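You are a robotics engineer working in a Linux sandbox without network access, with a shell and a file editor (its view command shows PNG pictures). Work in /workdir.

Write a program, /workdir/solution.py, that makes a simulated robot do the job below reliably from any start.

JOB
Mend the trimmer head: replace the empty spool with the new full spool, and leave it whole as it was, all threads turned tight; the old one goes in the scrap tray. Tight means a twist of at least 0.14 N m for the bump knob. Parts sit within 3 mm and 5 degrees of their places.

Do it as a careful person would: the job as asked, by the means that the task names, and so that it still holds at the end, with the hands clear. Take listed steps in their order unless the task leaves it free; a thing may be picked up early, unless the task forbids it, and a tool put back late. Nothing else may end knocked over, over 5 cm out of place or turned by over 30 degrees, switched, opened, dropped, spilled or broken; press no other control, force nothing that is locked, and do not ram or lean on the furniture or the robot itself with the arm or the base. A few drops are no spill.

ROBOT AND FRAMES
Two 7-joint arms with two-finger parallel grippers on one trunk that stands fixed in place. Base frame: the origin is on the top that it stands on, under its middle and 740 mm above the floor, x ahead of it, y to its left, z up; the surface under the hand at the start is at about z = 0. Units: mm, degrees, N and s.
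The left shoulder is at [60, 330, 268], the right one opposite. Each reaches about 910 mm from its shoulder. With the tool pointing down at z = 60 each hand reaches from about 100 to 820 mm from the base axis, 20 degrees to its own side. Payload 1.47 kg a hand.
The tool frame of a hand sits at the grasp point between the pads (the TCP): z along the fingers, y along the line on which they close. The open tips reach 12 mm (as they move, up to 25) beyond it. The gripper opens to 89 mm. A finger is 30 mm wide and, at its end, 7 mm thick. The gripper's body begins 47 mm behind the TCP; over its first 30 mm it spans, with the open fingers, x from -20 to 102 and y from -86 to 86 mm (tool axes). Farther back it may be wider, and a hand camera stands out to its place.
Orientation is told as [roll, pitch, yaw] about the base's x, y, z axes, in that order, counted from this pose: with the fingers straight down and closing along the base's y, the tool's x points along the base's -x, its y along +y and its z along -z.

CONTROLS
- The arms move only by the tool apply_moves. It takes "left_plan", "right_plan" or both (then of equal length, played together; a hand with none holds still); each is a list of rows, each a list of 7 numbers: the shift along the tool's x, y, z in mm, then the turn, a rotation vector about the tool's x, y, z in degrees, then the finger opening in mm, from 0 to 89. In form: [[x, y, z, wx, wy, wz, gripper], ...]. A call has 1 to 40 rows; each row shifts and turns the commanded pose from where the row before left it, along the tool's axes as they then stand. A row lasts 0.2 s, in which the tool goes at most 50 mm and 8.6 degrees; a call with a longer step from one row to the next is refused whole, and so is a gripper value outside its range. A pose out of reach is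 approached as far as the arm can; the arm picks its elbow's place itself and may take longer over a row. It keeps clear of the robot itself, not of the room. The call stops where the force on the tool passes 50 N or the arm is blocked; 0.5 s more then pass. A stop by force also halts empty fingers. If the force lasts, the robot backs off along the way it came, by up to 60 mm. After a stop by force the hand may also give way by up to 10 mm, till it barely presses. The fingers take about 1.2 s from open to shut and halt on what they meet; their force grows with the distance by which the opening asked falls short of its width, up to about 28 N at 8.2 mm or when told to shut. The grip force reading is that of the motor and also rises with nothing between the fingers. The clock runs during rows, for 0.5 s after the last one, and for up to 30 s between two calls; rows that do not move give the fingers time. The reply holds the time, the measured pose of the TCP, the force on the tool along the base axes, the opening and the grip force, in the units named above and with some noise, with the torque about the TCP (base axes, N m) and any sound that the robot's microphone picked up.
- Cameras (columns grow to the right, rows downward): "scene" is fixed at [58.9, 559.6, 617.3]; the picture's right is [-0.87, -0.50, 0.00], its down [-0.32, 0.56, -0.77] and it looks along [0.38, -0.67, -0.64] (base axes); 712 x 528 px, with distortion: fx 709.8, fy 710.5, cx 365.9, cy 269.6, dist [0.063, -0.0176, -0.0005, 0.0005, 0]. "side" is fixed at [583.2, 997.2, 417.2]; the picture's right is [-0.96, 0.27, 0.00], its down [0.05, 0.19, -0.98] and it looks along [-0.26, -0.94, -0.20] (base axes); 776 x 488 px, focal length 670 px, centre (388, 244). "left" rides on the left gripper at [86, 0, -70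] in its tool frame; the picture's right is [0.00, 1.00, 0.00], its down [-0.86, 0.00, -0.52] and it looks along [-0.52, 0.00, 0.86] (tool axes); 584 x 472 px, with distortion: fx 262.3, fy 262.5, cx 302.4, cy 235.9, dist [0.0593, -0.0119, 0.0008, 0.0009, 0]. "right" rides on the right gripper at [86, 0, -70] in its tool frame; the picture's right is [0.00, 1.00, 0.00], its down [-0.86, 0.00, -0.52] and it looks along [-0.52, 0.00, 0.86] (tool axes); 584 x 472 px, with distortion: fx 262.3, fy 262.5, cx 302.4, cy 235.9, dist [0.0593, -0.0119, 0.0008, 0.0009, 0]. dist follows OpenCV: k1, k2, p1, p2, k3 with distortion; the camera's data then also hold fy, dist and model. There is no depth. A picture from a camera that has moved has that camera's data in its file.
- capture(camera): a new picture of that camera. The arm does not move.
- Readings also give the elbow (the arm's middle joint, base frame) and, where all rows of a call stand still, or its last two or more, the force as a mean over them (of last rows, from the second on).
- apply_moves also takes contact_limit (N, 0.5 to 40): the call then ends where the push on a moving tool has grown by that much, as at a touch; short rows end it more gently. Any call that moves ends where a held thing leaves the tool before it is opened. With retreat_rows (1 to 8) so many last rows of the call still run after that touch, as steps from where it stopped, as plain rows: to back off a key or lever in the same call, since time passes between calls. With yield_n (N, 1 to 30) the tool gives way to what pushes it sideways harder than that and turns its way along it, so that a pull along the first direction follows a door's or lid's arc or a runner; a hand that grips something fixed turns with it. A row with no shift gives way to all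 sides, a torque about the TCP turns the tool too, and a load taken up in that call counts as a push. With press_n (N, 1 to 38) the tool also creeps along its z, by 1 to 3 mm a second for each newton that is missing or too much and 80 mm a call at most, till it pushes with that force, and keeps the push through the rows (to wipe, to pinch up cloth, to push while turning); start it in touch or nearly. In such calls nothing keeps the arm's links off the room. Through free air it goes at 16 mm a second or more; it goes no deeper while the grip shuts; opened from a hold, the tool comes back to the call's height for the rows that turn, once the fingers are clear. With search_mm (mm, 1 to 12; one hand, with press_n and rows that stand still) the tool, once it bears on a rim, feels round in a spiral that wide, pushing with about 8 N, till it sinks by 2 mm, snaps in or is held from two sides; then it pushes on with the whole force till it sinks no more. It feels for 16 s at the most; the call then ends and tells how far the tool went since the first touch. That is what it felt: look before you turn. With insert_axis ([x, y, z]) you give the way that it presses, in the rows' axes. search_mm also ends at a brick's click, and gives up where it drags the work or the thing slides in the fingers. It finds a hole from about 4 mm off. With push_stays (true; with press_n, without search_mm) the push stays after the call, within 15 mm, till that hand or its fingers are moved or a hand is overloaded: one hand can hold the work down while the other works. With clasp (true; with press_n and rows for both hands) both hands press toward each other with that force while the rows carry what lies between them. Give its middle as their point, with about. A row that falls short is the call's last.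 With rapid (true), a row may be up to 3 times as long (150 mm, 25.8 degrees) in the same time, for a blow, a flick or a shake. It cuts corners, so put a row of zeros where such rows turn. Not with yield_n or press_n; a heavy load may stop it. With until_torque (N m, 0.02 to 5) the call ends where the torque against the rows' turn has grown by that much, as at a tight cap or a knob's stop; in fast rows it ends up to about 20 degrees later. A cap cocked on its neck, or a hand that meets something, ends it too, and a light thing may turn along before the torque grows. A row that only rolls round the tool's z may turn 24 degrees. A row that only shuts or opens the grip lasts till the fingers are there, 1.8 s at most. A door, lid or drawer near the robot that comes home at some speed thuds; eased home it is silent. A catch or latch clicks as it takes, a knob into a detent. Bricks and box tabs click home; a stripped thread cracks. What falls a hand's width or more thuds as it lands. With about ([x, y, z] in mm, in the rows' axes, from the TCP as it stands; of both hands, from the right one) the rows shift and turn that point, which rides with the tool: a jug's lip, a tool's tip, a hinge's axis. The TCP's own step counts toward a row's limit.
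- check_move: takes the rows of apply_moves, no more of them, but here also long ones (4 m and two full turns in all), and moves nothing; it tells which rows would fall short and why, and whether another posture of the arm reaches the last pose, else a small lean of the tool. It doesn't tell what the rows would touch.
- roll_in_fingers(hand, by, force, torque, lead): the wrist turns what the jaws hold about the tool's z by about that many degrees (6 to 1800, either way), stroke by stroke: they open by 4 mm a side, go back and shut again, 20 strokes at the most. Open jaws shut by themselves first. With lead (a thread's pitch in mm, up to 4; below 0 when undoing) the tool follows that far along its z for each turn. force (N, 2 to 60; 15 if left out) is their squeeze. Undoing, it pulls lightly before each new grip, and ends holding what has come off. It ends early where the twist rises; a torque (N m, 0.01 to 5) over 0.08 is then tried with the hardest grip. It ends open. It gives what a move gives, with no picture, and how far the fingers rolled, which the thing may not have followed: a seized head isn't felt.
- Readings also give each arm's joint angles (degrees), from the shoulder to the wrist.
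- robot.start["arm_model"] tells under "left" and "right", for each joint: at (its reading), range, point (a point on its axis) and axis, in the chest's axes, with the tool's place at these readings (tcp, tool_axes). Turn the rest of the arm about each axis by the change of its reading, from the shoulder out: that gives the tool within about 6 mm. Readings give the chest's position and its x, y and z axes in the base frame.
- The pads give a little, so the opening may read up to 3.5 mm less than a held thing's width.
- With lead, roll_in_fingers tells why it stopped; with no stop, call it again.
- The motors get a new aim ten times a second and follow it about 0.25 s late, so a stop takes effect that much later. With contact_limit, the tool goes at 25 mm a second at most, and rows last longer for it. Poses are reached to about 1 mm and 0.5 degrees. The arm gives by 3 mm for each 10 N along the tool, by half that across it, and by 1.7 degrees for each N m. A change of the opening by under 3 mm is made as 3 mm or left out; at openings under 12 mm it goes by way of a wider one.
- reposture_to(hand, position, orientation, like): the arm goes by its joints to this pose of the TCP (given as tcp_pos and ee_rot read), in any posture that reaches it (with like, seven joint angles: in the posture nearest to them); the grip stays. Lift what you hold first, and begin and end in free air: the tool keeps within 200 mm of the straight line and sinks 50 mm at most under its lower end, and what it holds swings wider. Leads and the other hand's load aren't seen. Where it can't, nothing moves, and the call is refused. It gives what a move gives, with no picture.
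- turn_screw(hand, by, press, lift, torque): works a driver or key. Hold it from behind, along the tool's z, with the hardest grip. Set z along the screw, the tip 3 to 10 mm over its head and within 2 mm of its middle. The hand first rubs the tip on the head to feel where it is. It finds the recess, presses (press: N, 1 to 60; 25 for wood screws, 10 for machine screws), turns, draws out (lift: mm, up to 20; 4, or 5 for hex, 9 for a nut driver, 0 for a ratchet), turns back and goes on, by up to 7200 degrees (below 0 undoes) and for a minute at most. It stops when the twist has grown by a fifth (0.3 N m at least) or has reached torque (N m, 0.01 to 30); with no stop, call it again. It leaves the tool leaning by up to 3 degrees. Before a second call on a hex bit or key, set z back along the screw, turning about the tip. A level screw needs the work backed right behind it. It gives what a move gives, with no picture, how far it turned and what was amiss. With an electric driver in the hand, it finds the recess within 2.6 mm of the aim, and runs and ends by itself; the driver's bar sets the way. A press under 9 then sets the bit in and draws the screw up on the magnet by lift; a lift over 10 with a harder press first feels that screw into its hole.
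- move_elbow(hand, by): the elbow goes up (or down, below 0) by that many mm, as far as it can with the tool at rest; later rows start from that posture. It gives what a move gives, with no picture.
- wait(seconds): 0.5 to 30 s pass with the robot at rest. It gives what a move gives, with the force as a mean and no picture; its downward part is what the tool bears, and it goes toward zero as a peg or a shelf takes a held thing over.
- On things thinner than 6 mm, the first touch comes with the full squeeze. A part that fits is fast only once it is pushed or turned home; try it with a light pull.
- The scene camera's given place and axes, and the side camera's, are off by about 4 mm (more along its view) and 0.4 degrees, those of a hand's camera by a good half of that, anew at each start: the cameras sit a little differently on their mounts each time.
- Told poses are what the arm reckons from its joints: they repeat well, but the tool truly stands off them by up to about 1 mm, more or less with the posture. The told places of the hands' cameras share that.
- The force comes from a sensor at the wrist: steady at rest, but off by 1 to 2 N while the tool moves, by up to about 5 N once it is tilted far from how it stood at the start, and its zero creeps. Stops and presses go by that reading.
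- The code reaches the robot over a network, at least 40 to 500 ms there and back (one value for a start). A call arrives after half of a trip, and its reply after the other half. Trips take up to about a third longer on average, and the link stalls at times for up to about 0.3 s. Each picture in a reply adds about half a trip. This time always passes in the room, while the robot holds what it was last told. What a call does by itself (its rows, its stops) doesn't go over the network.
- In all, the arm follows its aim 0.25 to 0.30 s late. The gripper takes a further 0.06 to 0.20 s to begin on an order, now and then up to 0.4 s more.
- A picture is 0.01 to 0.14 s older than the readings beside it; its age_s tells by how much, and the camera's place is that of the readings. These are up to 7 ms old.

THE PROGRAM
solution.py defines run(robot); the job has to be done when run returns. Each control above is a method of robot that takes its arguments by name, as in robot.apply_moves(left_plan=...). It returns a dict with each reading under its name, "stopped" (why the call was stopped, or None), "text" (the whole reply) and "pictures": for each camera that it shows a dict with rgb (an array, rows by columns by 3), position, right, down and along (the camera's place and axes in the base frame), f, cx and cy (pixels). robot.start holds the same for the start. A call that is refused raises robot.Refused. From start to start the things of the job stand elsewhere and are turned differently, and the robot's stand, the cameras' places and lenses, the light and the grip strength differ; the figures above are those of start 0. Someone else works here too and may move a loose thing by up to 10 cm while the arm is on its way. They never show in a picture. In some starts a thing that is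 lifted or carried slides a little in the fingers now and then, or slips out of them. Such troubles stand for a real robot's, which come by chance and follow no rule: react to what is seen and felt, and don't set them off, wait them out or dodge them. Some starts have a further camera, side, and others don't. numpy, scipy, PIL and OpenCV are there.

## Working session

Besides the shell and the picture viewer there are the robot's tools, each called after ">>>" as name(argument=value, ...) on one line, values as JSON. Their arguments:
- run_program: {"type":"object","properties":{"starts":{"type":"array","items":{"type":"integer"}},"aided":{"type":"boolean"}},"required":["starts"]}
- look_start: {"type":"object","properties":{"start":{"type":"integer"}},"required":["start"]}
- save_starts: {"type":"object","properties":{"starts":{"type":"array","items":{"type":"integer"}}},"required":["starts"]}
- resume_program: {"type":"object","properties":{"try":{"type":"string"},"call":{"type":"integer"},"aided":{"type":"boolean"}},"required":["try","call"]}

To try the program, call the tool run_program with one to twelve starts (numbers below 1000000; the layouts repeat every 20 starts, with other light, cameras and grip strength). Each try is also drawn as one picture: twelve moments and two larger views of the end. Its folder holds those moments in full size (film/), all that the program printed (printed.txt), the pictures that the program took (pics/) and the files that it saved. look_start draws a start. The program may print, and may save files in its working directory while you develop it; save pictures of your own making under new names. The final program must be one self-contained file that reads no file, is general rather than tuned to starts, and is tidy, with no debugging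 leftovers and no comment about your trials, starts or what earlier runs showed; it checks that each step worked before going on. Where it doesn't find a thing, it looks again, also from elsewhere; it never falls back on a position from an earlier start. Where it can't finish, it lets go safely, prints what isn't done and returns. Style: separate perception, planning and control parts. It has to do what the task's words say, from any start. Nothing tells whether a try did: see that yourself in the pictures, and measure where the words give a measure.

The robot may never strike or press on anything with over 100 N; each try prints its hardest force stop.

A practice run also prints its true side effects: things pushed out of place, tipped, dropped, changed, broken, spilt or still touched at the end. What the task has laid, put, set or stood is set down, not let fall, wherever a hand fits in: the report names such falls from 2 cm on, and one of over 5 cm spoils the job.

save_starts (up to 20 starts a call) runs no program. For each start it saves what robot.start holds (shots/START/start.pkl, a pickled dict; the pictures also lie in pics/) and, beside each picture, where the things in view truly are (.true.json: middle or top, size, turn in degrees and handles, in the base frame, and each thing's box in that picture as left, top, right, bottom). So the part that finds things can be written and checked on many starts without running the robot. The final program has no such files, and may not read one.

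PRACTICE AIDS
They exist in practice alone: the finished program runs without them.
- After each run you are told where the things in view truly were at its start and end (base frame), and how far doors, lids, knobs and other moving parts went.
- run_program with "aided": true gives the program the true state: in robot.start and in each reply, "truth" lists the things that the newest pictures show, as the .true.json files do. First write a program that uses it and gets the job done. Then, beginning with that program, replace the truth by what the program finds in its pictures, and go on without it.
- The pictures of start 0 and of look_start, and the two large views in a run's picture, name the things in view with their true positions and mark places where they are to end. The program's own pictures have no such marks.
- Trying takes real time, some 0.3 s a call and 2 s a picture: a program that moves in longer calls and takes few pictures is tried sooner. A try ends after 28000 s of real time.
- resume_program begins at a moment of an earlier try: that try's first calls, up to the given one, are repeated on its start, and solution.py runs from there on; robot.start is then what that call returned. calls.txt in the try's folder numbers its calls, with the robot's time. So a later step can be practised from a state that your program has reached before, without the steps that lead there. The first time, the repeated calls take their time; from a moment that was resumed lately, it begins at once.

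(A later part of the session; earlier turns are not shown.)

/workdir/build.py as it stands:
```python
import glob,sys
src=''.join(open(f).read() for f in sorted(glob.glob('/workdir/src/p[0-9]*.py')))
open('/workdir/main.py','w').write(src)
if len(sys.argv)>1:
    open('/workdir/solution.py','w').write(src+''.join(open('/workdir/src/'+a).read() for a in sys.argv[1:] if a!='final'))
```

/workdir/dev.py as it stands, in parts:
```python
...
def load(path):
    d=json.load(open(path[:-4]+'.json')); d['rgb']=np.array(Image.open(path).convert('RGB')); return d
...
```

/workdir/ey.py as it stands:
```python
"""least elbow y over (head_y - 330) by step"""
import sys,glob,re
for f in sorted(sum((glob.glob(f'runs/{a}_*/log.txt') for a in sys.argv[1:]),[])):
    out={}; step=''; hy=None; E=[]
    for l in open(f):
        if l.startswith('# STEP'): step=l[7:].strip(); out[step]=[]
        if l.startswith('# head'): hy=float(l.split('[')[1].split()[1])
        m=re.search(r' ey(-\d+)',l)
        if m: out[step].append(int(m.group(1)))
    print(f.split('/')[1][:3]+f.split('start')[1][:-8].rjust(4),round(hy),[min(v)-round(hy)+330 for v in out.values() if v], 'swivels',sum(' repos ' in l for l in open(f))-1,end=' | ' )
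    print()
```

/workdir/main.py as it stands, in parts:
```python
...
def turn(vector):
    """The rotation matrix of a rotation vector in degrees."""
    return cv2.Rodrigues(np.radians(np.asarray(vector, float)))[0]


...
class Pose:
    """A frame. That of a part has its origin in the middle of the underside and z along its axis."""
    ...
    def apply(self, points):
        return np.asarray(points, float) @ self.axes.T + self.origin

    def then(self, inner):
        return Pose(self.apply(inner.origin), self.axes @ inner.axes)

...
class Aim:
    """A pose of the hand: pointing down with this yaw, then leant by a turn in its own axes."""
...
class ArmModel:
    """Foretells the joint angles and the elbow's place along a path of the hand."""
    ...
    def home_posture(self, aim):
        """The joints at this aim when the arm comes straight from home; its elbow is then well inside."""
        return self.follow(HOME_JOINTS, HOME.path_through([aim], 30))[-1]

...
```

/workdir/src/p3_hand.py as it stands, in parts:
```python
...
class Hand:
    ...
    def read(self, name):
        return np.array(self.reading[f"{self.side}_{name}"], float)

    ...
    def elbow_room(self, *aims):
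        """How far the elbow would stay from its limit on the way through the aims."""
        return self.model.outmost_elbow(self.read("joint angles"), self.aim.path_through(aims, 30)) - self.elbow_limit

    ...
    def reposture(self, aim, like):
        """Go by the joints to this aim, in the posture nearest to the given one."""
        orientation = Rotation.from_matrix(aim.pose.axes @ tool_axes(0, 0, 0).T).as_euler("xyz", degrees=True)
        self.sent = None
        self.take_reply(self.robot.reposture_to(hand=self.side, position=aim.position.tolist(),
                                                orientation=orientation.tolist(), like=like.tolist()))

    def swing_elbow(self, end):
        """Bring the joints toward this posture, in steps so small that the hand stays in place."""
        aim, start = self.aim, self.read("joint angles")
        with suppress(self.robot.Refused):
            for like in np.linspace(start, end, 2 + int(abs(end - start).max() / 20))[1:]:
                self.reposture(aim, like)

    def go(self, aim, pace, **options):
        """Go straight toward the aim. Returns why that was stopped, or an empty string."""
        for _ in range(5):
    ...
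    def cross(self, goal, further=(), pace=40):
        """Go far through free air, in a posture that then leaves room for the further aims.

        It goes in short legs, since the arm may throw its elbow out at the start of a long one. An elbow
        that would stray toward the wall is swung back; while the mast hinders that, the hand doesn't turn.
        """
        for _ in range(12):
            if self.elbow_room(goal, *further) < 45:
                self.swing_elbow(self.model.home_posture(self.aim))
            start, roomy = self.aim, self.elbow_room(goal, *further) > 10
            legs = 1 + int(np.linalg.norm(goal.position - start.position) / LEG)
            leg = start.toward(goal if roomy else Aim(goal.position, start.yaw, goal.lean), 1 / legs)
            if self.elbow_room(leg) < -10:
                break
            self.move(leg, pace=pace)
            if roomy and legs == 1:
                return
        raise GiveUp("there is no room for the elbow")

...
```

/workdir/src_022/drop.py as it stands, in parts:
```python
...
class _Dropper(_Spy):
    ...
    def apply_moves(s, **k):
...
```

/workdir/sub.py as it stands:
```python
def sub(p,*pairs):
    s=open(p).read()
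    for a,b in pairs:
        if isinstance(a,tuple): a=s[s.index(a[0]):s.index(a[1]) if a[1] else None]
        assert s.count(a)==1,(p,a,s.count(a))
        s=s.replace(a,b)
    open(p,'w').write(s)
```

>>> run_program(starts=[200,201,202,203,204,205,206,207,208,209,210,211])

```text
start 200: the program ran to its end; ended at 513 s after 314 calls; force stops 0; side effects: none; picture: runs/037_start200/film.png
truly, at the start (base frame, mm): full spool middle [361.0, 102.0, 26.0], turned -158.0 degrees; spool cover middle [308.0, -100.0, 81.0], turned -90.0 degrees; bump knob middle [308.0, -100.0, 108.0], turned -90.0 degrees; scrap top [368.0, -300.0, 4.0], turned -90.0 degrees; scrap tray middle [368.0, -300.0, 16.0], turned -90.0 degrees; trimmer head leaflet middle [604.0, -84.0, 133.0], turned -88.0 degrees; air filter pod middle [404.0, 285.0, 28.0], turned -90.0 degrees; carburetor middle [322.0, 279.0, 32.0], turned -90.0 degrees
truly, at the end (base frame, mm): full spool middle [308.0, -100.0, 70.0], turned -158.0 degrees; spool cover middle [308.0, -100.0, 81.0], turned -90.0 degrees; bump knob middle [308.0, -100.0, 108.0], turned 84.0 degrees; empty spool middle [370.0, -299.0, 30.0], turned -130.0 degrees; scrap top [368.0, -300.0, 4.0], turned -90.0 degrees; trimmer head leaflet middle [604.0, -84.0, 133.0], turned -88.0 degrees; scrap tray middle [368.0, -300.0, 16.0], turned -90.0 degrees; engine leaflet middle [617.0, 560.0, 133.0], turned -90.0 degrees; small spark plug middle [320.0, 371.0, 39.0], turned -90.0 degrees; reed block middle [404.0, 367.0, 28.0], turned -90.0 degrees; finned head middle [443.0, 485.0, 12.0], turned 0.0 degrees
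The spool is changed and the knob is tight.

start 201: the program ran to its end; ended at 538 s after 316 calls; force stops 0; side effects: none; picture: runs/037_start201/film.png
truly, at the start (base frame, mm): full spool middle [210.0, 136.0, 26.0], turned -15.0 degrees; spool cover middle [258.0, -50.0, 81.0], turned -90.0 degrees; bump knob middle [258.0, -50.0, 108.0], turned -90.0 degrees; scrap top [318.0, -250.0, 4.0], turned -90.0 degrees; scrap tray middle [318.0, -250.0, 16.0], turned -90.0 degrees; trimmer head leaflet middle [538.0, -92.0, 133.0], turned -81.0 degrees; air filter pod middle [354.0, 335.0, 28.0], turned -90.0 degrees; carburetor middle [272.0, 329.0, 32.0], turned -90.0 degrees; cap nut middle [222.0, 321.0, 20.0], turned -90.0 degrees
truly, at the end (base frame, mm): full spool middle [258.0, -49.0, 70.0], turned -15.0 degrees; spool cover middle [258.0, -50.0, 81.0], turned -90.0 degrees; bump knob middle [258.0, -50.0, 108.0], turned 43.0 degrees; empty spool middle [320.0, -247.0, 30.0], turned -130.0 degrees; scrap top [318.0, -250.0, 4.0], turned -90.0 degrees; trimmer head leaflet middle [538.0, -92.0, 133.0], turned -81.0 degrees; scrap tray middle [318.0, -250.0, 16.0], turned -90.0 degrees; engine leaflet middle [566.0, 610.0, 133.0], turned -90.0 degrees; reed block middle [354.0, 417.0, 28.0], turned -90.0 degrees; small spark plug middle [270.0, 421.0, 39.0], turned -90.0 degrees; finned head middle [393.0, 535.0, 12.0], turned 0.0 degrees; plug cap middle [270.0, 377.0, 30.0], turned -90.0 degrees
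The spool is changed and the knob is tight.

start 202: the program ran to its end; ended at 496 s after 318 calls; force stops 0; side effects: none; picture: runs/037_start202/film.png
truly, at the start (base frame, mm): full spool middle [169.0, 30.0, 26.0], turned 129.0 degrees; spool cover middle [208.0, -150.0, 81.0], turned -90.0 degrees; bump knob middle [208.0, -150.0, 108.0], turned -90.0 degrees; scrap top [268.0, -350.0, 4.0], turned -90.0 degrees; trimmer head leaflet middle [412.0, -28.0, 133.0], turned -85.0 degrees; scrap tray middle [268.0, -350.0, 16.0], turned -90.0 degrees; air filter pod middle [304.0, 235.0, 28.0], turned -90.0 degrees; carburetor middle [222.0, 229.0, 32.0], turned -90.0 degrees
truly, at the end (base frame, mm): full spool middle [208.0, -150.0, 70.0], turned 129.0 degrees; spool cover middle [208.0, -150.0, 81.0], turned -91.0 degrees; bump knob middle [208.0, -150.0, 108.0], turned 84.0 degrees; empty spool middle [286.0, -348.0, 30.0], turned -130.0 degrees; scrap top [268.0, -350.0, 4.0], turned -90.0 degrees; trimmer head leaflet middle [412.0, -28.0, 133.0], turned -85.0 degrees; scrap tray middle [268.0, -350.0, 16.0], turned -90.0 degrees; engine leaflet middle [517.0, 510.0, 133.0], turned -90.0 degrees; finned head middle [343.0, 435.0, 12.0], turned 0.0 degrees
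The spool is changed and the knob is tight.

start 203: the program ran to its end; ended at 527 s after 341 calls; force stops 0; side effects: none; picture: runs/037_start203/film.png
truly, at the start (base frame, mm): full spool middle [179.0, 184.0, 26.0], turned 63.0 degrees; spool cover middle [258.0, -50.0, 81.0], turned -90.0 degrees; bump knob middle [258.0, -50.0, 108.0], turned -90.0 degrees; scrap top [318.0, -250.0, 4.0], turned -90.0 degrees; trimmer head leaflet middle [516.0, -128.0, 133.0], turned -88.0 degrees; scrap tray middle [318.0, -250.0, 16.0], turned -90.0 degrees
truly, at the end (base frame, mm): full spool middle [259.0, -50.0, 70.0], turned 155.0 degrees; spool cover middle [258.0, -50.0, 81.0], turned -91.0 degrees; bump knob middle [258.0, -50.0, 108.0], turned 129.0 degrees; empty spool middle [318.0, -249.0, 30.0], turned -134.0 degrees; scrap top [318.0, -250.0, 4.0], turned -90.0 degrees; trimmer head leaflet middle [516.0, -128.0, 133.0], turned -88.0 degrees; scrap tray middle [318.0, -250.0, 16.0], turned -90.0 degrees; engine leaflet middle [566.0, 610.0, 133.0], turned -90.0 degrees; reed block middle [354.0, 417.0, 28.0], turned -90.0 degrees; small spark plug middle [270.0, 421.0, 39.0], turned -90.0 degrees; finned head middle [393.0, 535.0, 12.0], turned 0.0 degrees; plug cap middle [270.0, 377.0, 30.0], turned -90.0 degrees
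The spool is changed and the knob is tight.

start 204: the program ran to its end; ended at 529 s after 325 calls; force stops 0; side effects: none; picture: runs/037_start204/film.png
truly, at the start (base frame, mm): full spool middle [294.0, 171.0, 26.0], turned 153.0 degrees; spool cover middle [208.0, -50.0, 81.0], turned -90.0 degrees; bump knob middle [208.0, -50.0, 108.0], turned -90.0 degrees; scrap top [268.0, -250.0, 4.0], turned -90.0 degrees; trimmer head leaflet middle [482.0, -124.0, 133.0], turned -87.0 degrees; scrap tray middle [268.0, -250.0, 16.0], turned -90.0 degrees; air filter pod middle [304.0, 335.0, 28.0], turned -90.0 degrees
truly, at the end (base frame, mm): full spool middle [209.0, -50.0, 70.0], turned 153.0 degrees; spool cover middle [208.0, -50.0, 81.0], turned -90.0 degrees; bump knob middle [208.0, -50.0, 108.0], turned 144.0 degrees; empty spool middle [280.0, -246.0, 30.0], turned -130.0 degrees; scrap top [268.0, -250.0, 4.0], turned -90.0 degrees; trimmer head leaflet middle [482.0, -124.0, 133.0], turned -87.0 degrees; scrap tray middle [268.0, -250.0, 16.0], turned -90.0 degrees; engine leaflet middle [516.0, 610.0, 133.0], turned -90.0 degrees; reed block middle [304.0, 417.0, 28.0], turned -90.0 degrees; finned head middle [343.0, 535.0, 12.0], turned 0.0 degrees
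The spool is changed and the knob is tight.

start 205: the program ran to its end; ended at 267 s after 178 calls; force stops 0; side effects: none; picture: runs/037_start205/film.png
truly, at the start (base frame, mm): full spool middle [353.0, 65.0, 26.0], turned -46.0 degrees; spool cover middle [308.0, -100.0, 81.0], turned -90.0 degrees; bump knob middle [308.0, -100.0, 108.0], turned -90.0 degrees; scrap top [368.0, -300.0, 4.0], turned -90.0 degrees; trimmer head leaflet middle [586.0, -49.0, 133.0], turned -96.0 degrees; scrap tray middle [368.0, -300.0, 16.0], turned -90.0 degrees; air filter pod middle [404.0, 285.0, 28.0], turned -90.0 degrees; carburetor middle [322.0, 279.0, 32.0], turned -90.0 degrees; cap nut middle [272.0, 271.0, 20.0], turned -90.0 degrees
truly, at the end (base frame, mm): full spool middle [340.0, 63.0, 26.0], turned 39.0 degrees; spool cover middle [232.0, 44.0, 13.0], turned -90.0 degrees; bump knob middle [248.0, 157.0, 12.0], turned -80.0 degrees; empty spool middle [369.0, -290.0, 30.0], turned -131.0 degrees; scrap top [368.0, -300.0, 4.0], turned -90.0 degrees; trimmer head leaflet middle [586.0, -49.0, 133.0], turned -96.0 degrees; carburetor middle [322.0, 279.0, 32.0], turned -90.0 degrees; cap nut middle [272.0, 271.0, 20.0], turned -90.0 degrees; scrap tray middle [368.0, -300.0, 16.0], turned -90.0 degrees; air filter pod middle [404.0, 285.0, 28.0], turned -90.0 degrees; engine leaflet middle [617.0, 560.0, 133.0], turned -90.0 degrees; small spark plug middle [320.0, 371.0, 39.0], turned -90.0 degrees; reed block middle [404.0, 367.0, 28.0], turned -90.0 degrees; finned head middle [443.0, 485.0, 12.0], turned 0.0 degrees
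Stopped: there is no room for the elbow. Not done: put in the full spool; snap on the cover; screw the knob tight.

start 206: the program ran to its end; ended at 464 s after 312 calls; force stops 0; side effects: none; picture: runs/037_start206/film.png
truly, at the start (base frame, mm): full spool middle [182.0, 94.0, 26.0], turned -142.0 degrees; spool cover middle [258.0, -50.0, 81.0], turned -90.0 degrees; bump knob middle [258.0, -50.0, 108.0], turned -90.0 degrees; scrap top [318.0, -250.0, 4.0], turned -90.0 degrees; trimmer head leaflet middle [540.0, -156.0, 133.0], turned -94.0 degrees; scrap tray middle [318.0, -250.0, 16.0], turned -90.0 degrees; air filter pod middle [354.0, 335.0, 28.0], turned -90.0 degrees; carburetor middle [272.0, 329.0, 32.0], turned -90.0 degrees
truly, at the end (base frame, mm): full spool middle [259.0, -50.0, 70.0], turned -146.0 degrees; spool cover middle [258.0, -50.0, 81.0], turned -93.0 degrees; bump knob middle [258.0, -50.0, 108.0], turned 63.0 degrees; empty spool middle [322.0, -249.0, 30.0], turned -130.0 degrees; scrap top [318.0, -250.0, 4.0], turned -90.0 degrees; scrap tray middle [318.0, -250.0, 16.0], turned -90.0 degrees; trimmer head leaflet middle [540.0, -156.0, 133.0], turned -94.0 degrees; engine leaflet middle [566.0, 610.0, 133.0], turned -90.0 degrees; reed block middle [354.0, 417.0, 28.0], turned -90.0 degrees; small spark plug middle [270.0, 421.0, 39.0], turned -90.0 degrees; finned head middle [393.0, 535.0, 12.0], turned 0.0 degrees; plug cap middle [270.0, 377.0, 30.0], turned -90.0 degrees
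The spool is changed and the knob is tight.

start 207: the program ran to its end; ended at 490 s after 322 calls; force stops 0; side effects: none; picture: runs/037_start207/film.png
truly, at the start (base frame, mm): full spool middle [291.0, 81.0, 26.0], turned 169.0 degrees; spool cover middle [308.0, -150.0, 81.0], turned -90.0 degrees; bump knob middle [308.0, -150.0, 108.0], turned -90.0 degrees; scrap top [368.0, -350.0, 4.0], turned -90.0 degrees; scrap tray middle [368.0, -350.0, 16.0], turned -90.0 degrees; trimmer head leaflet middle [609.0, -234.0, 133.0], turned -95.0 degrees; air filter pod middle [404.0, 235.0, 28.0], turned -90.0 degrees; carburetor middle [322.0, 229.0, 32.0], turned -90.0 degrees; cap nut middle [272.0, 221.0, 20.0], turned -90.0 degrees; plug cap middle [320.0, 277.0, 30.0], turned -90.0 degrees; reed block middle [404.0, 317.0, 28.0], turned -90.0 degrees; cap nut middle [272.0, 257.0, 20.0], turned -90.0 degrees; small spark plug middle [320.0, 321.0, 39.0], turned -90.0 degrees
truly, at the end (base frame, mm): full spool middle [309.0, -150.0, 70.0], turned 170.0 degrees; spool cover middle [308.0, -150.0, 81.0], turned -90.0 degrees; bump knob middle [308.0, -150.0, 108.0], turned -171.0 degrees; empty spool middle [368.0, -348.0, 30.0], turned -131.0 degrees; scrap top [368.0, -350.0, 4.0], turned -90.0 degrees; scrap tray middle [368.0, -350.0, 16.0], turned -90.0 degrees; trimmer head leaflet middle [609.0, -234.0, 133.0], turned -95.0 degrees; engine leaflet middle [617.0, 510.0, 133.0], turned -90.0 degrees; finned head middle [443.0, 435.0, 12.0], turned 0.0 degrees
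The spool is changed and the knob is tight.

start 208: the program ran to its end; ended at 495 s after 315 calls; force stops 0; side effects: none; picture: runs/037_start208/film.png
truly, at the start (base frame, mm): full spool middle [293.0, 113.0, 26.0], turned -43.0 degrees; spool cover middle [258.0, -50.0, 81.0], turned -90.0 degrees; bump knob middle [258.0, -50.0, 108.0], turned -90.0 degrees; scrap top [318.0, -250.0, 4.0], turned -90.0 degrees; trimmer head leaflet middle [536.0, -161.0, 133.0], turned -84.0 degrees; scrap tray middle [318.0, -250.0, 16.0], turned -90.0 degrees; air filter pod middle [354.0, 335.0, 28.0], turned -90.0 degrees; carburetor middle [272.0, 329.0, 32.0], turned -90.0 degrees; cap nut middle [222.0, 321.0, 20.0], turned -90.0 degrees; plug cap middle [270.0, 377.0, 30.0], turned -90.0 degrees
truly, at the end (base frame, mm): full spool middle [259.0, -50.0, 70.0], turned -43.0 degrees; spool cover middle [258.0, -50.0, 81.0], turned -87.0 degrees; bump knob middle [258.0, -50.0, 108.0], turned 144.0 degrees; empty spool middle [316.0, -243.0, 30.0], turned -130.0 degrees; scrap top [318.0, -250.0, 4.0], turned -90.0 degrees; trimmer head leaflet middle [536.0, -161.0, 133.0], turned -84.0 degrees; scrap tray middle [318.0, -250.0, 16.0], turned -90.0 degrees; engine leaflet middle [567.0, 610.0, 133.0], turned -90.0 degrees; reed block middle [354.0, 417.0, 28.0], turned -90.0 degrees; small spark plug middle [270.0, 421.0, 39.0], turned -90.0 degrees; finned head middle [393.0, 535.0, 12.0], turned 0.0 degrees; plug cap middle [270.0, 377.0, 30.0], turned -90.0 degrees; air filter pod middle [354.0, 335.0, 28.0], turned -90.0 degrees
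The spool is changed and the knob is tight.

start 209: the program ran to its end; ended at 589 s after 332 calls; force stops 0; side effects: none; picture: runs/037_start209/film.png
truly, at the start (base frame, mm): full spool middle [166.0, 28.0, 26.0], turned 117.0 degrees; spool cover middle [308.0, -50.0, 81.0], turned -90.0 degrees; bump knob middle [308.0, -50.0, 108.0], turned -90.0 degrees; scrap top [368.0, -250.0, 4.0], turned -90.0 degrees; scrap tray middle [368.0, -250.0, 16.0], turned -90.0 degrees; trimmer head leaflet middle [566.0, -142.0, 133.0], turned -86.0 degrees; carburetor middle [322.0, 329.0, 32.0], turned -90.0 degrees; air filter pod middle [404.0, 335.0, 28.0], turned -90.0 degrees; cap nut middle [272.0, 321.0, 20.0], turned -90.0 degrees; plug cap middle [320.0, 377.0, 30.0], turned -90.0 degrees; cap nut middle [272.0, 357.0, 20.0], turned -90.0 degrees
truly, at the end (base frame, mm): full spool middle [308.0, -50.0, 70.0], turned 115.0 degrees; spool cover middle [308.0, -50.0, 81.0], turned -92.0 degrees; bump knob middle [308.0, -50.0, 108.0], turned 114.0 degrees; empty spool middle [373.0, -248.0, 30.0], turned -130.0 degrees; scrap top [368.0, -250.0, 4.0], turned -90.0 degrees; trimmer head leaflet middle [566.0, -142.0, 133.0], turned -86.0 degrees; scrap tray middle [368.0, -250.0, 16.0], turned -90.0 degrees; small spark plug middle [320.0, 421.0, 39.0], turned -90.0 degrees; reed block middle [404.0, 417.0, 28.0], turned -90.0 degrees; plug cap middle [320.0, 377.0, 30.0], turned -90.0 degrees; engine leaflet middle [616.0, 610.0, 133.0], turned -90.0 degrees; finned head middle [443.0, 535.0, 12.0], turned 0.0 degrees; air filter pod middle [404.0, 335.0, 28.0], turned -90.0 degrees
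The spool is changed and the knob is tight.

start 210: the program ran to its end; ended at 540 s after 314 calls; force stops 0; side effects: none; picture: runs/037_start210/film.png
truly, at the start (base frame, mm): full spool middle [272.0, 94.0, 26.0], turned 152.0 degrees; spool cover middle [308.0, -50.0, 81.0], turned -90.0 degrees; bump knob middle [308.0, -50.0, 108.0], turned -90.0 degrees; scrap top [368.0, -250.0, 4.0], turned -90.0 degrees; trimmer head leaflet middle [603.0, -101.0, 133.0], turned -84.0 degrees; scrap tray middle [368.0, -250.0, 16.0], turned -90.0 degrees; air filter pod middle [404.0, 335.0, 28.0], turned -90.0 degrees; carburetor middle [322.0, 329.0, 32.0], turned -90.0 degrees; cap nut middle [272.0, 321.0, 20.0], turned -90.0 degrees; plug cap middle [320.0, 377.0, 30.0], turned -90.0 degrees; reed block middle [404.0, 417.0, 28.0], turned -90.0 degrees
truly, at the end (base frame, mm): full spool middle [309.0, -50.0, 70.0], turned 152.0 degrees; spool cover middle [308.0, -50.0, 81.0], turned -90.0 degrees; bump knob middle [308.0, -50.0, 108.0], turned -51.0 degrees; empty spool middle [370.0, -248.0, 30.0], turned -130.0 degrees; scrap top [368.0, -250.0, 4.0], turned -90.0 degrees; trimmer head leaflet middle [603.0, -101.0, 133.0], turned -84.0 degrees; scrap tray middle [368.0, -250.0, 16.0], turned -90.0 degrees; small spark plug middle [320.0, 421.0, 39.0], turned -90.0 degrees; reed block middle [404.0, 417.0, 28.0], turned -90.0 degrees; plug cap middle [320.0, 377.0, 30.0], turned -90.0 degrees; engine leaflet middle [616.0, 610.0, 133.0], turned -90.0 degrees; finned head middle [443.0, 535.0, 12.0], turned 0.0 degrees; air filter pod middle [404.0, 335.0, 28.0], turned -90.0 degrees
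The spool is changed and the knob is tight.

start 211: the program ran to its end; ended at 466 s after 310 calls; force stops 0; side effects: none; picture: runs/037_start211/film.png
truly, at the start (base frame, mm): full spool middle [207.0, 102.0, 26.0], turned -137.0 degrees; spool cover middle [308.0, -100.0, 81.0], turned -90.0 degrees; bump knob middle [308.0, -100.0, 108.0], turned -90.0 degrees; scrap top [368.0, -300.0, 4.0], turned -90.0 degrees; scrap tray middle [368.0, -300.0, 16.0], turned -90.0 degrees; trimmer head leaflet middle [587.0, -129.0, 133.0], turned -100.0 degrees; air filter pod middle [404.0, 285.0, 28.0], turned -90.0 degrees; carburetor middle [322.0, 279.0, 32.0], turned -90.0 degrees
truly, at the end (base frame, mm): full spool middle [309.0, -100.0, 70.0], turned -137.0 degrees; spool cover middle [308.0, -100.0, 81.0], turned -90.0 degrees; bump knob middle [308.0, -100.0, 108.0], turned -5.0 degrees; empty spool middle [367.0, -292.0, 30.0], turned -130.0 degrees; scrap top [368.0, -300.0, 4.0], turned -90.0 degrees; trimmer head leaflet middle [587.0, -129.0, 133.0], turned -100.0 degrees; scrap tray middle [368.0, -300.0, 16.0], turned -90.0 degrees; engine leaflet middle [617.0, 560.0, 133.0], turned -90.0 degrees; small spark plug middle [320.0, 371.0, 39.0], turned -90.0 degrees; reed block middle [404.0, 367.0, 28.0], turned -90.0 degrees; finned head middle [443.0, 485.0, 12.0], turned 0.0 degrees
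The spool is changed and the knob is tight.
```

```bash
cd /workdir; python3 ev.py 037; python3 ey.py 037
```

```text
037_start200 
037_start201 above 3.10 in screw the knob tight; twist 0.81 207.80
037_start202 
037_start203 139 slip in scrap the empty spool; ! lost empty spool [257.7 -49.5 180.1] ax[ 0.3 -0.1]; ! fallen empty spool [258.4 -48.7  45.4] ax[0. 0.] 0.00 o0.72 f0.93 s1.00
037_start204 twist 0.73 69.30
037_start205 
037_start206 above 3.10 in snap on the cover
037_start207 
037_start208 above 3.80 in put in the full spool; hold spool cover [-0.5  0.  40.5] ax[ 0. -0.] was [-0.5 -0.  33.9] ax[ 0. -0.]
037_start209 164 slip in put in the full spool; ! lost full spool [165.6  27.9 121.7] ax[0.1 0.2]; ! fallen full spool [168.5  26.9   0. ] ax[0. 0.] 0.00 o1.00 f1.00 s1.00; hold full spool [ 0.5  0.  57.5] ax[0.1 0. ] was [ 0.5  0.  53.6] ax[0.1 0. ]; above 3.29 in put in the full spool
037_start210 
037_start211 
037 200 -101 [224, 197, 166, 195, 211, 200, 195, 107] swivels 4 | 
037 201 -50 [173, 137, 113, 133, 143, 115, 103, 83] swivels 5 | 
037 202 -150 [272, 173, 147, 148, 128, 119, 98, 98] swivels 11 | 
037 203 -50 [169, 134, 117, 149, 89, 98, 99, 91] swivels 6 | 
037 204 -50 [172, 108, 144, 144, 113, 111, 115, 72] swivels 7 | 
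037 205 -100 [222, 195, 205, 157, 146, 52] swivels 9 | 
037 206 -50 [172, 137, 118, 95, 187, 122, 112, 76] swivels 5 | 
037 207 -150 [272, 237, 267, 275, 283, 300, 248, 187] swivels 4 | 
037 208 -50 [172, 134, 118, 143, 122, 109, 107, 101] swivels 5 | 
037 209 -50 [172, 158, 150, 201, 193, 96, 181, 102] swivels 2 | 
037 210 -50 [174, 157, 144, 111, 133, 188, 103, 100] swivels 3 | 
037 211 -100 [222, 193, 135, 129, 131, 150, 129, 97] swivels 3 | 
```

```bash
cd /workdir; sed -n '/STEP put in the full/,$p' runs/037_start205/log.txt | cut -c1-170
```

```text
# STEP put in the full spool
150 apply t228.7 r1 [368.7, -289.8, 180.4] [0.1, 0.0, 119.9] F[0.2, 0.3, -0.1] Tz0.0 w59.1 ey-248  
151 check every row is in reach
152 apply t230.8 r3 [363.5, -172.1, 179.9] [-0.3, 0.0, 133.1] F[0.2, 0.0, -0.1] Tz0.0 w59.1 ey-257  
153 apply t232.0 r3 [357.9, -52.3, 181.2] [-0.1, 0.0, 146.9] F[0.2, 0.0, 0.2] Tz-0.01 w59.1 ey-268  
154 apply t233.3 r3 [354.0, 66.4, 180.1] [0.1, -0.3, 160.0] F[0.0, 0.4, 0.1] Tz0.0 w59.1 ey-301  
155 captu pic12 
156 check every row is in reach
157 apply t234.7 r1 [353.3, 65.7, 179.9] [0.2, 0.2, 159.9] F[0.0, 0.4, -0.1] Tz0.0 w59.1 ey-301  
158 apply t239.8 r19 [353.1, 65.6, 89.1] [0.2, 0.2, 159.9] F[0.0, 0.4, 0.2] Tz0.01 w59.1 ey-288 {'contact_limit': 5.0} 
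159 captu pic13 
160 apply t242.2 r8 [353.0, 66.6, 53.3] [0.2, 0.2, 159.9] F[0.0, 0.2, 0.3] Tz0.0 w59.1 ey-278 {'contact_limit': 5.0} 
161 apply t244.1 r1 [353.7, 66.3, 53.6] [0.2, 0.0, 160.0] F[-0.3, 0.3, 0.2] Tz0.01 w42.0 ey-279  
162 apply t246.1 r7 [353.4, 66.2, 65.9] [0.2, 0.0, 160.0] F[0.0, 0.6, -1.0] Tz0.01 w42.0 ey-282 {'contact_limit': 20} 
163 apply t248.3 r8 [353.6, 65.8, 181.1] [0.1, 0.0, 159.9] F[-0.1, 0.3, -0.8] Tz0.0 w42.0 ey-302  
164 apply t249.6 r3 [329.7, -16.4, 179.9] [0.0, -0.2, 160.0] F[0.0, 0.8, -0.7] Tz0.01 w42.0 ey-375  
165 repos t250.4 r0 [330.8, -16.4, 180.5] [0.0, -0.3, 159.9] F[-0.3, 0.5, -0.6] Tz0.0 w42.0 ey-375  
167 check every row is in reach
168 repos t251.4 r0 [330.7, -16.4, 180.5] [0.0, -0.3, 159.9] F[-0.2, 0.4, -0.9] Tz0.01 w42.0 ey-378  
170 apply t258.1 r40 [330.8, -15.9, 128.2] [0.1, -0.2, 159.9] F[0.2, 0.4, 0.6] Tz0.02 w42.0 ey-343 {'contact_limit': 5.0} ["stopped in row 29 (right hand): the force on t
171 apply t259.3 r1 [330.8, -15.9, 128.2] [0.1, -0.2, 159.9] F[0.1, 0.5, 0.2] Tz0.01 w60.0 ey-343  
172 apply t260.3 r2 [330.4, -16.6, 179.8] [-0.1, -0.2, 159.9] F[-0.6, 0.4, 0.0] Tz0.01 w60.0 ey-378  
173 repos t261.1 r0 [330.5, -16.6, 179.8] [0.1, -0.2, 159.9] F[-0.5, 0.3, 0.1] Tz0.01 w60.0 ey-377  
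174 repos t262.9 r0 [330.7, -16.1, 180.6] [-0.2, -0.3, 159.9] F[-0.3, 0.0, 0.4] Tz0.02 w60.0 ey-270  
175 repos t264.0 r0 [330.5, -15.9, 179.8] [0.2, 0.0, 160.0] F[-0.2, 0.4, 0.3] Tz0.02 w60.0 ey-205  
176 repos t265.2 r0 [331.0, -16.1, 179.7] [0.0, -0.3, 160.0] F[-0.2, 0.5, 0.1] Tz0.01 w60.0 ey-148  
177 apply t266.3 r2 [330.6, -16.5, 255.5] [0.1, -0.2, 159.8] F[0.0, 0.3, 0.0] Tz0.01 w60.0 ey-159  
178 apply t267.3 r2 [330.2, -15.5, 330.9] [0.1, -0.1, 159.9] F[-0.1, 0.6, -0.1] Tz0.01 w60.0 ey-168  
```

```bash
cd /workdir; sed -i 's/ey{r\[h + '"'"'_elbow'"'"'\]\[1\]:.0f}/ey{r[h + '"'"'_elbow'"'"'][1]:.0f} q{[round(a) for a in r[h + '"'"'_joint angles'"'"']]}/' src/debug.py; grep -n "ey{" src/debug.py | cut -c1-330; cat > solution.py <<'EOF'
def run(robot):
    print(robot.start["right_joint angles"], robot.start["right_elbow"], robot.start["right_tcp_pos"])
    import numpy as np
    rows = [[*map(float, np.array([[0.9397, 0.342, 0], [0.342, -0.9397, 0], [0, 0, -1]]).T @ np.array([-23.6, -82.2, 0]) / 3 * (1, 1, 1)), 0, 0, 0, 0]]
    rows = [[1.97, 28.4, 0, 0, 0, 0, 0]]
    for i in range(3):
        r = robot.apply_moves(right_plan=rows)
        print(r["right_joint angles"], r["right_elbow"], r["right_tcp_pos"])
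EOF
```

```text
33:                line = f"t{r['clock']} r{len(k.get(h + '_plan', []))} {r[h + '_tcp_pos']} {r[h + '_ee_rot']} F{r[h + '_force']} Tz{r[h + '_ft_torque'][2]} w{r[h + '_width']} ey{r[h + '_elbow'][1]:.0f} q{[round(a) for a in r[h + '_joint angles']]} {opts or ''} {extra or ''}"
```

>>> resume_program(try="037_start205", call=163)

```text
start 205: the program ran to its end; ended at 251 s after 3 calls; force stops 0; side effects: th spool is still touched; picture: runs/038_start205/film.png
truly, at the start (base frame, mm): full spool middle [353.0, 65.0, 26.0], turned -46.0 degrees; spool cover middle [308.0, -100.0, 81.0], turned -90.0 degrees; bump knob middle [308.0, -100.0, 108.0], turned -90.0 degrees; scrap top [368.0, -300.0, 4.0], turned -90.0 degrees; trimmer head leaflet middle [586.0, -49.0, 133.0], turned -96.0 degrees; scrap tray middle [368.0, -300.0, 16.0], turned -90.0 degrees; air filter pod middle [404.0, 285.0, 28.0], turned -90.0 degrees; carburetor middle [322.0, 279.0, 32.0], turned -90.0 degrees; cap nut middle [272.0, 271.0, 20.0], turned -90.0 degrees
truly, at the end (base frame, mm): full spool middle [330.0, -17.0, 152.0], turned -46.0 degrees; spool cover middle [232.0, 44.0, 13.0], turned -90.0 degrees; bump knob middle [248.0, 157.0, 12.0], turned -80.0 degrees; empty spool middle [369.0, -290.0, 30.0], turned -131.0 degrees; scrap top [368.0, -300.0, 4.0], turned -90.0 degrees; trimmer head leaflet middle [586.0, -49.0, 133.0], turned -96.0 degrees; carburetor middle [322.0, 279.0, 32.0], turned -90.0 degrees; scrap tray middle [368.0, -300.0, 16.0], turned -90.0 degrees; cap nut middle [272.0, 271.0, 20.0], turned -90.0 degrees; air filter pod middle [404.0, 285.0, 28.0], turned -90.0 degrees; cap nut middle [272.0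, 307.0, 20.0], turned -90.0 degrees; plug cap middle [320.0, 327.0, 30.0], turned -90.0 degrees; cap nut middle [272.0, 343.0, 20.0], turned -90.0 degrees; small spark plug middle [320.0, 371.0, 39.0], turned -90.0 degrees; reed block middle [404.0, 367.0, 28.0], turned -90.0 degrees; cap nut middle [272.0, 379.0, 20.0], turned -90.0 degrees
[-10.5, 18.2, 69.0, 115.6, -19.8, 59.4, 88.1] [175.8, -302.1, 541.1] [353.6, 65.7, 181.1]
[-21.7, 9.5, 76.4, 122.0, -11.2, 56.4, 80.8] [134.9, -305.0, 555.0] [345.4, 38.4, 181.1]
[-48.9, 12.1, 102.5, 127.5, -14.3, 56.1, 82.0] [132.0, -333.8, 557.0] [336.9, 11.2, 180.7]
[-59.3, 20.3, 112.6, 132.3, -22.3, 57.9, 87.0] [143.9, -376.0, 549.9] [328.9, -16.6, 181.0]
```

```bash
cd /workdir; python3 build.py; cat > t25.py <<'EOF'
import pickle,numpy as np,sys
from main import *
def skeleton(m, joints):
    link = Pose(np.zeros(3), np.eye(3)); points = []
    for point, axis, angle in zip(m.points, m.axes, joints - m.zero):
        points.append(link.apply(point)); rotation = turn(axis * angle)
        link = link.then(Pose(point - rotation @ point, rotation))
    return np.array(points)
S=pickle.load(open('shots/3/start.pkl','rb')); m=ArmModel(S,'right')
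if __name__=='__main__':
  print(m.limits.tolist())
  for z,yaw in ((180,100),(180,160),(180,220),(40,160)):
    print('z',z,'yaw',yaw)
    for y in (250,100,-50,-200,-350):
        print(f'{y:5d}',' | '.join('%4.0f %4.0f %4.0f e%4.0f %4.0f'%(*q[:3],*skeleton(m,q)[3][:2]) for x in (160,260,360,460) for q in [m.home_posture(Aim(np.array([x,y,z],float),yaw))]))
EOF
python3 t25.py
```

```text
[[-175.0, 175.0], [-116.0, 118.0], [-175.0, 175.0], [-3.0, 181.0], [-175.0, 175.0], [-95.0, 178.0], [-175.0, 175.0]]
z 180 yaw 100
  250  -49  -79   78 e -88  -81 |  -62  -73   85 e -23  -58 |  -80  -70   93 e  64  -49 | -111  -72  105 e 209  -83
  100  -31  -88   67 e-164 -137 |  -44  -77   74 e-107  -97 |  -60  -68   82 e -27  -71 |  -80  -62   93 e  68  -64
  -50  -23 -100   56 e-193 -175 |  -36  -83   63 e-145 -123 |  -52  -67   72 e -63  -90 |  -72  -56   85 e  35  -85
 -200  -26 -110   42 e-185 -173 |  -38  -85   52 e-143 -120 |  -53  -64   62 e -54 -100 |  -72  -47   77 e  45 -117
 -350  -45 -102   19 e-136 -106 |  -51  -74   38 e -83  -99 |  -62  -51   52 e   0 -128 |  -79  -31   70 e  82 -186
z 180 yaw 160
  250  -48  -69   87 e -85  -93 |  -62  -64   95 e -18  -70 |  -81  -63  104 e  69  -58 | -112  -70  116 e 208  -84
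  100  -26  -74   73 e-167 -164 |  -40  -62   80 e-101 -125 |  -59  -53   91 e -16 -100 |  -82  -51  105 e  78  -89
  -50  -12  -84   59 e-212 -224 |  -27  -66   65 e-148 -169 |  -45  -49   75 e -53 -143 |  -71  -37   94 e  51 -143
 -200   -9  -98   40 e-226 -248 |  -24  -71   47 e-165 -186 |  -40  -47   56 e -60 -170 |  -62  -25   74 e  52 -207
 -350  -28  -97   10 e-198 -182 |  -35  -65   26 e-127 -171 |  -45  -39   38 e -25 -198 |  -58  -16   53 e  68 -264
z 180 yaw 220
  250  -48  -58   98 e -70 -108 |  -64  -54  107 e  -2  -86 |  -84  -56  117 e  80  -71 | -113  -67  128 e 207  -85
  100  -21  -56   78 e-145 -198 |  -37  -44   88 e -69 -165 |  -62  -37  103 e  17 -143 |  -88  -40  119 e  98 -119
  -50   -1  -67   58 e-198 -280 |  -16  -49   61 e-122 -229 |  -35  -29   72 e -16 -216 |  -82  -15  113 e  95 -228
 -200    6  -86   34 e-231 -333 |   -9  -59   37 e-161 -262 |  -24  -35   44 e -49 -240 |  -40  -11   56 e  68 -279
 -350  -11  -96   -0 e-231 -272 |  -19  -60   12 e-153 -246 |  -27  -33   22 e -38 -256 |  -37  -12   33 e  64 -297
z 40 yaw 160
  250  -47  -77   99 e -99  -85 |  -62  -73  105 e -31  -56 |  -79  -72  111 e  55  -41 | -101  -76  118 e 163  -54
  100  -26  -77   92 e-174 -158 |  -44  -67   98 e-101 -104 |  -64  -61  107 e -11  -71 |  -85  -61  115 e  83  -61
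  -50   -7  -80   86 e-218 -241 |  -32  -62   90 e-133 -149 |  -57  -50  100 e -20 -109 |  -83  -46  113 e  80  -99
 -200   15  -88   79 e-235 -358 |  -26  -55   77 e-128 -181 |  -58  -33   89 e  20 -169 |  -95  -28  115 e 121 -179
 -350  -11 -191   15 e  68 -317 |  -35  -40   48 e -49 -204 |  -60  -15   63 e  74 -260 |  -64   17   59 e 148 -410
```

```bash
cd /workdir; python3 - <<'EOF'
from sub import sub
sub('src/p3_hand.py',
('''                self.reposture(aim, like)
''','''                self.reposture(aim, like)
                if abs(self.read("joint angles") - like).max() > 10:
                    break
'''),
('''An elbow
        that would stray toward the wall is swung back; while the mast hinders that, the hand doesn't turn.
''','''An elbow
        that has strayed toward the wall is swung back; while the mast hinders that, the hand doesn't turn.
'''),
('''            if self.elbow_room(goal, *further) < 45:
                self.swing_elbow(self.model.home_posture(self.aim))
''','''            home = self.model.home_posture(self.aim)
            if abs(self.read("joint angles") - home).max() > 15 or self.elbow_room(goal, *further) < 45:
                self.swing_elbow(home)
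'''))
EOF
python3 build.py debug.py
cat > eq.py <<'EOF'
"""largest joint 2, and the model's miss of the elbow"""
import sys,glob,re
for f in sorted(sum((glob.glob(f'runs/{a}_*/log.txt') for a in sys.argv[1:]),[])):
    L=open(f).read().split('# STEP measure')[1].splitlines()
    q=[eval(m.group(1)) for l in L for m in [re.search(r' q(\[[^]]*\])',l)] if m]
    print(f.split('/')[1][4:],'j2 max',max(a[1] for a in q),end='; ')
EOF
```

```text
(no output)
```

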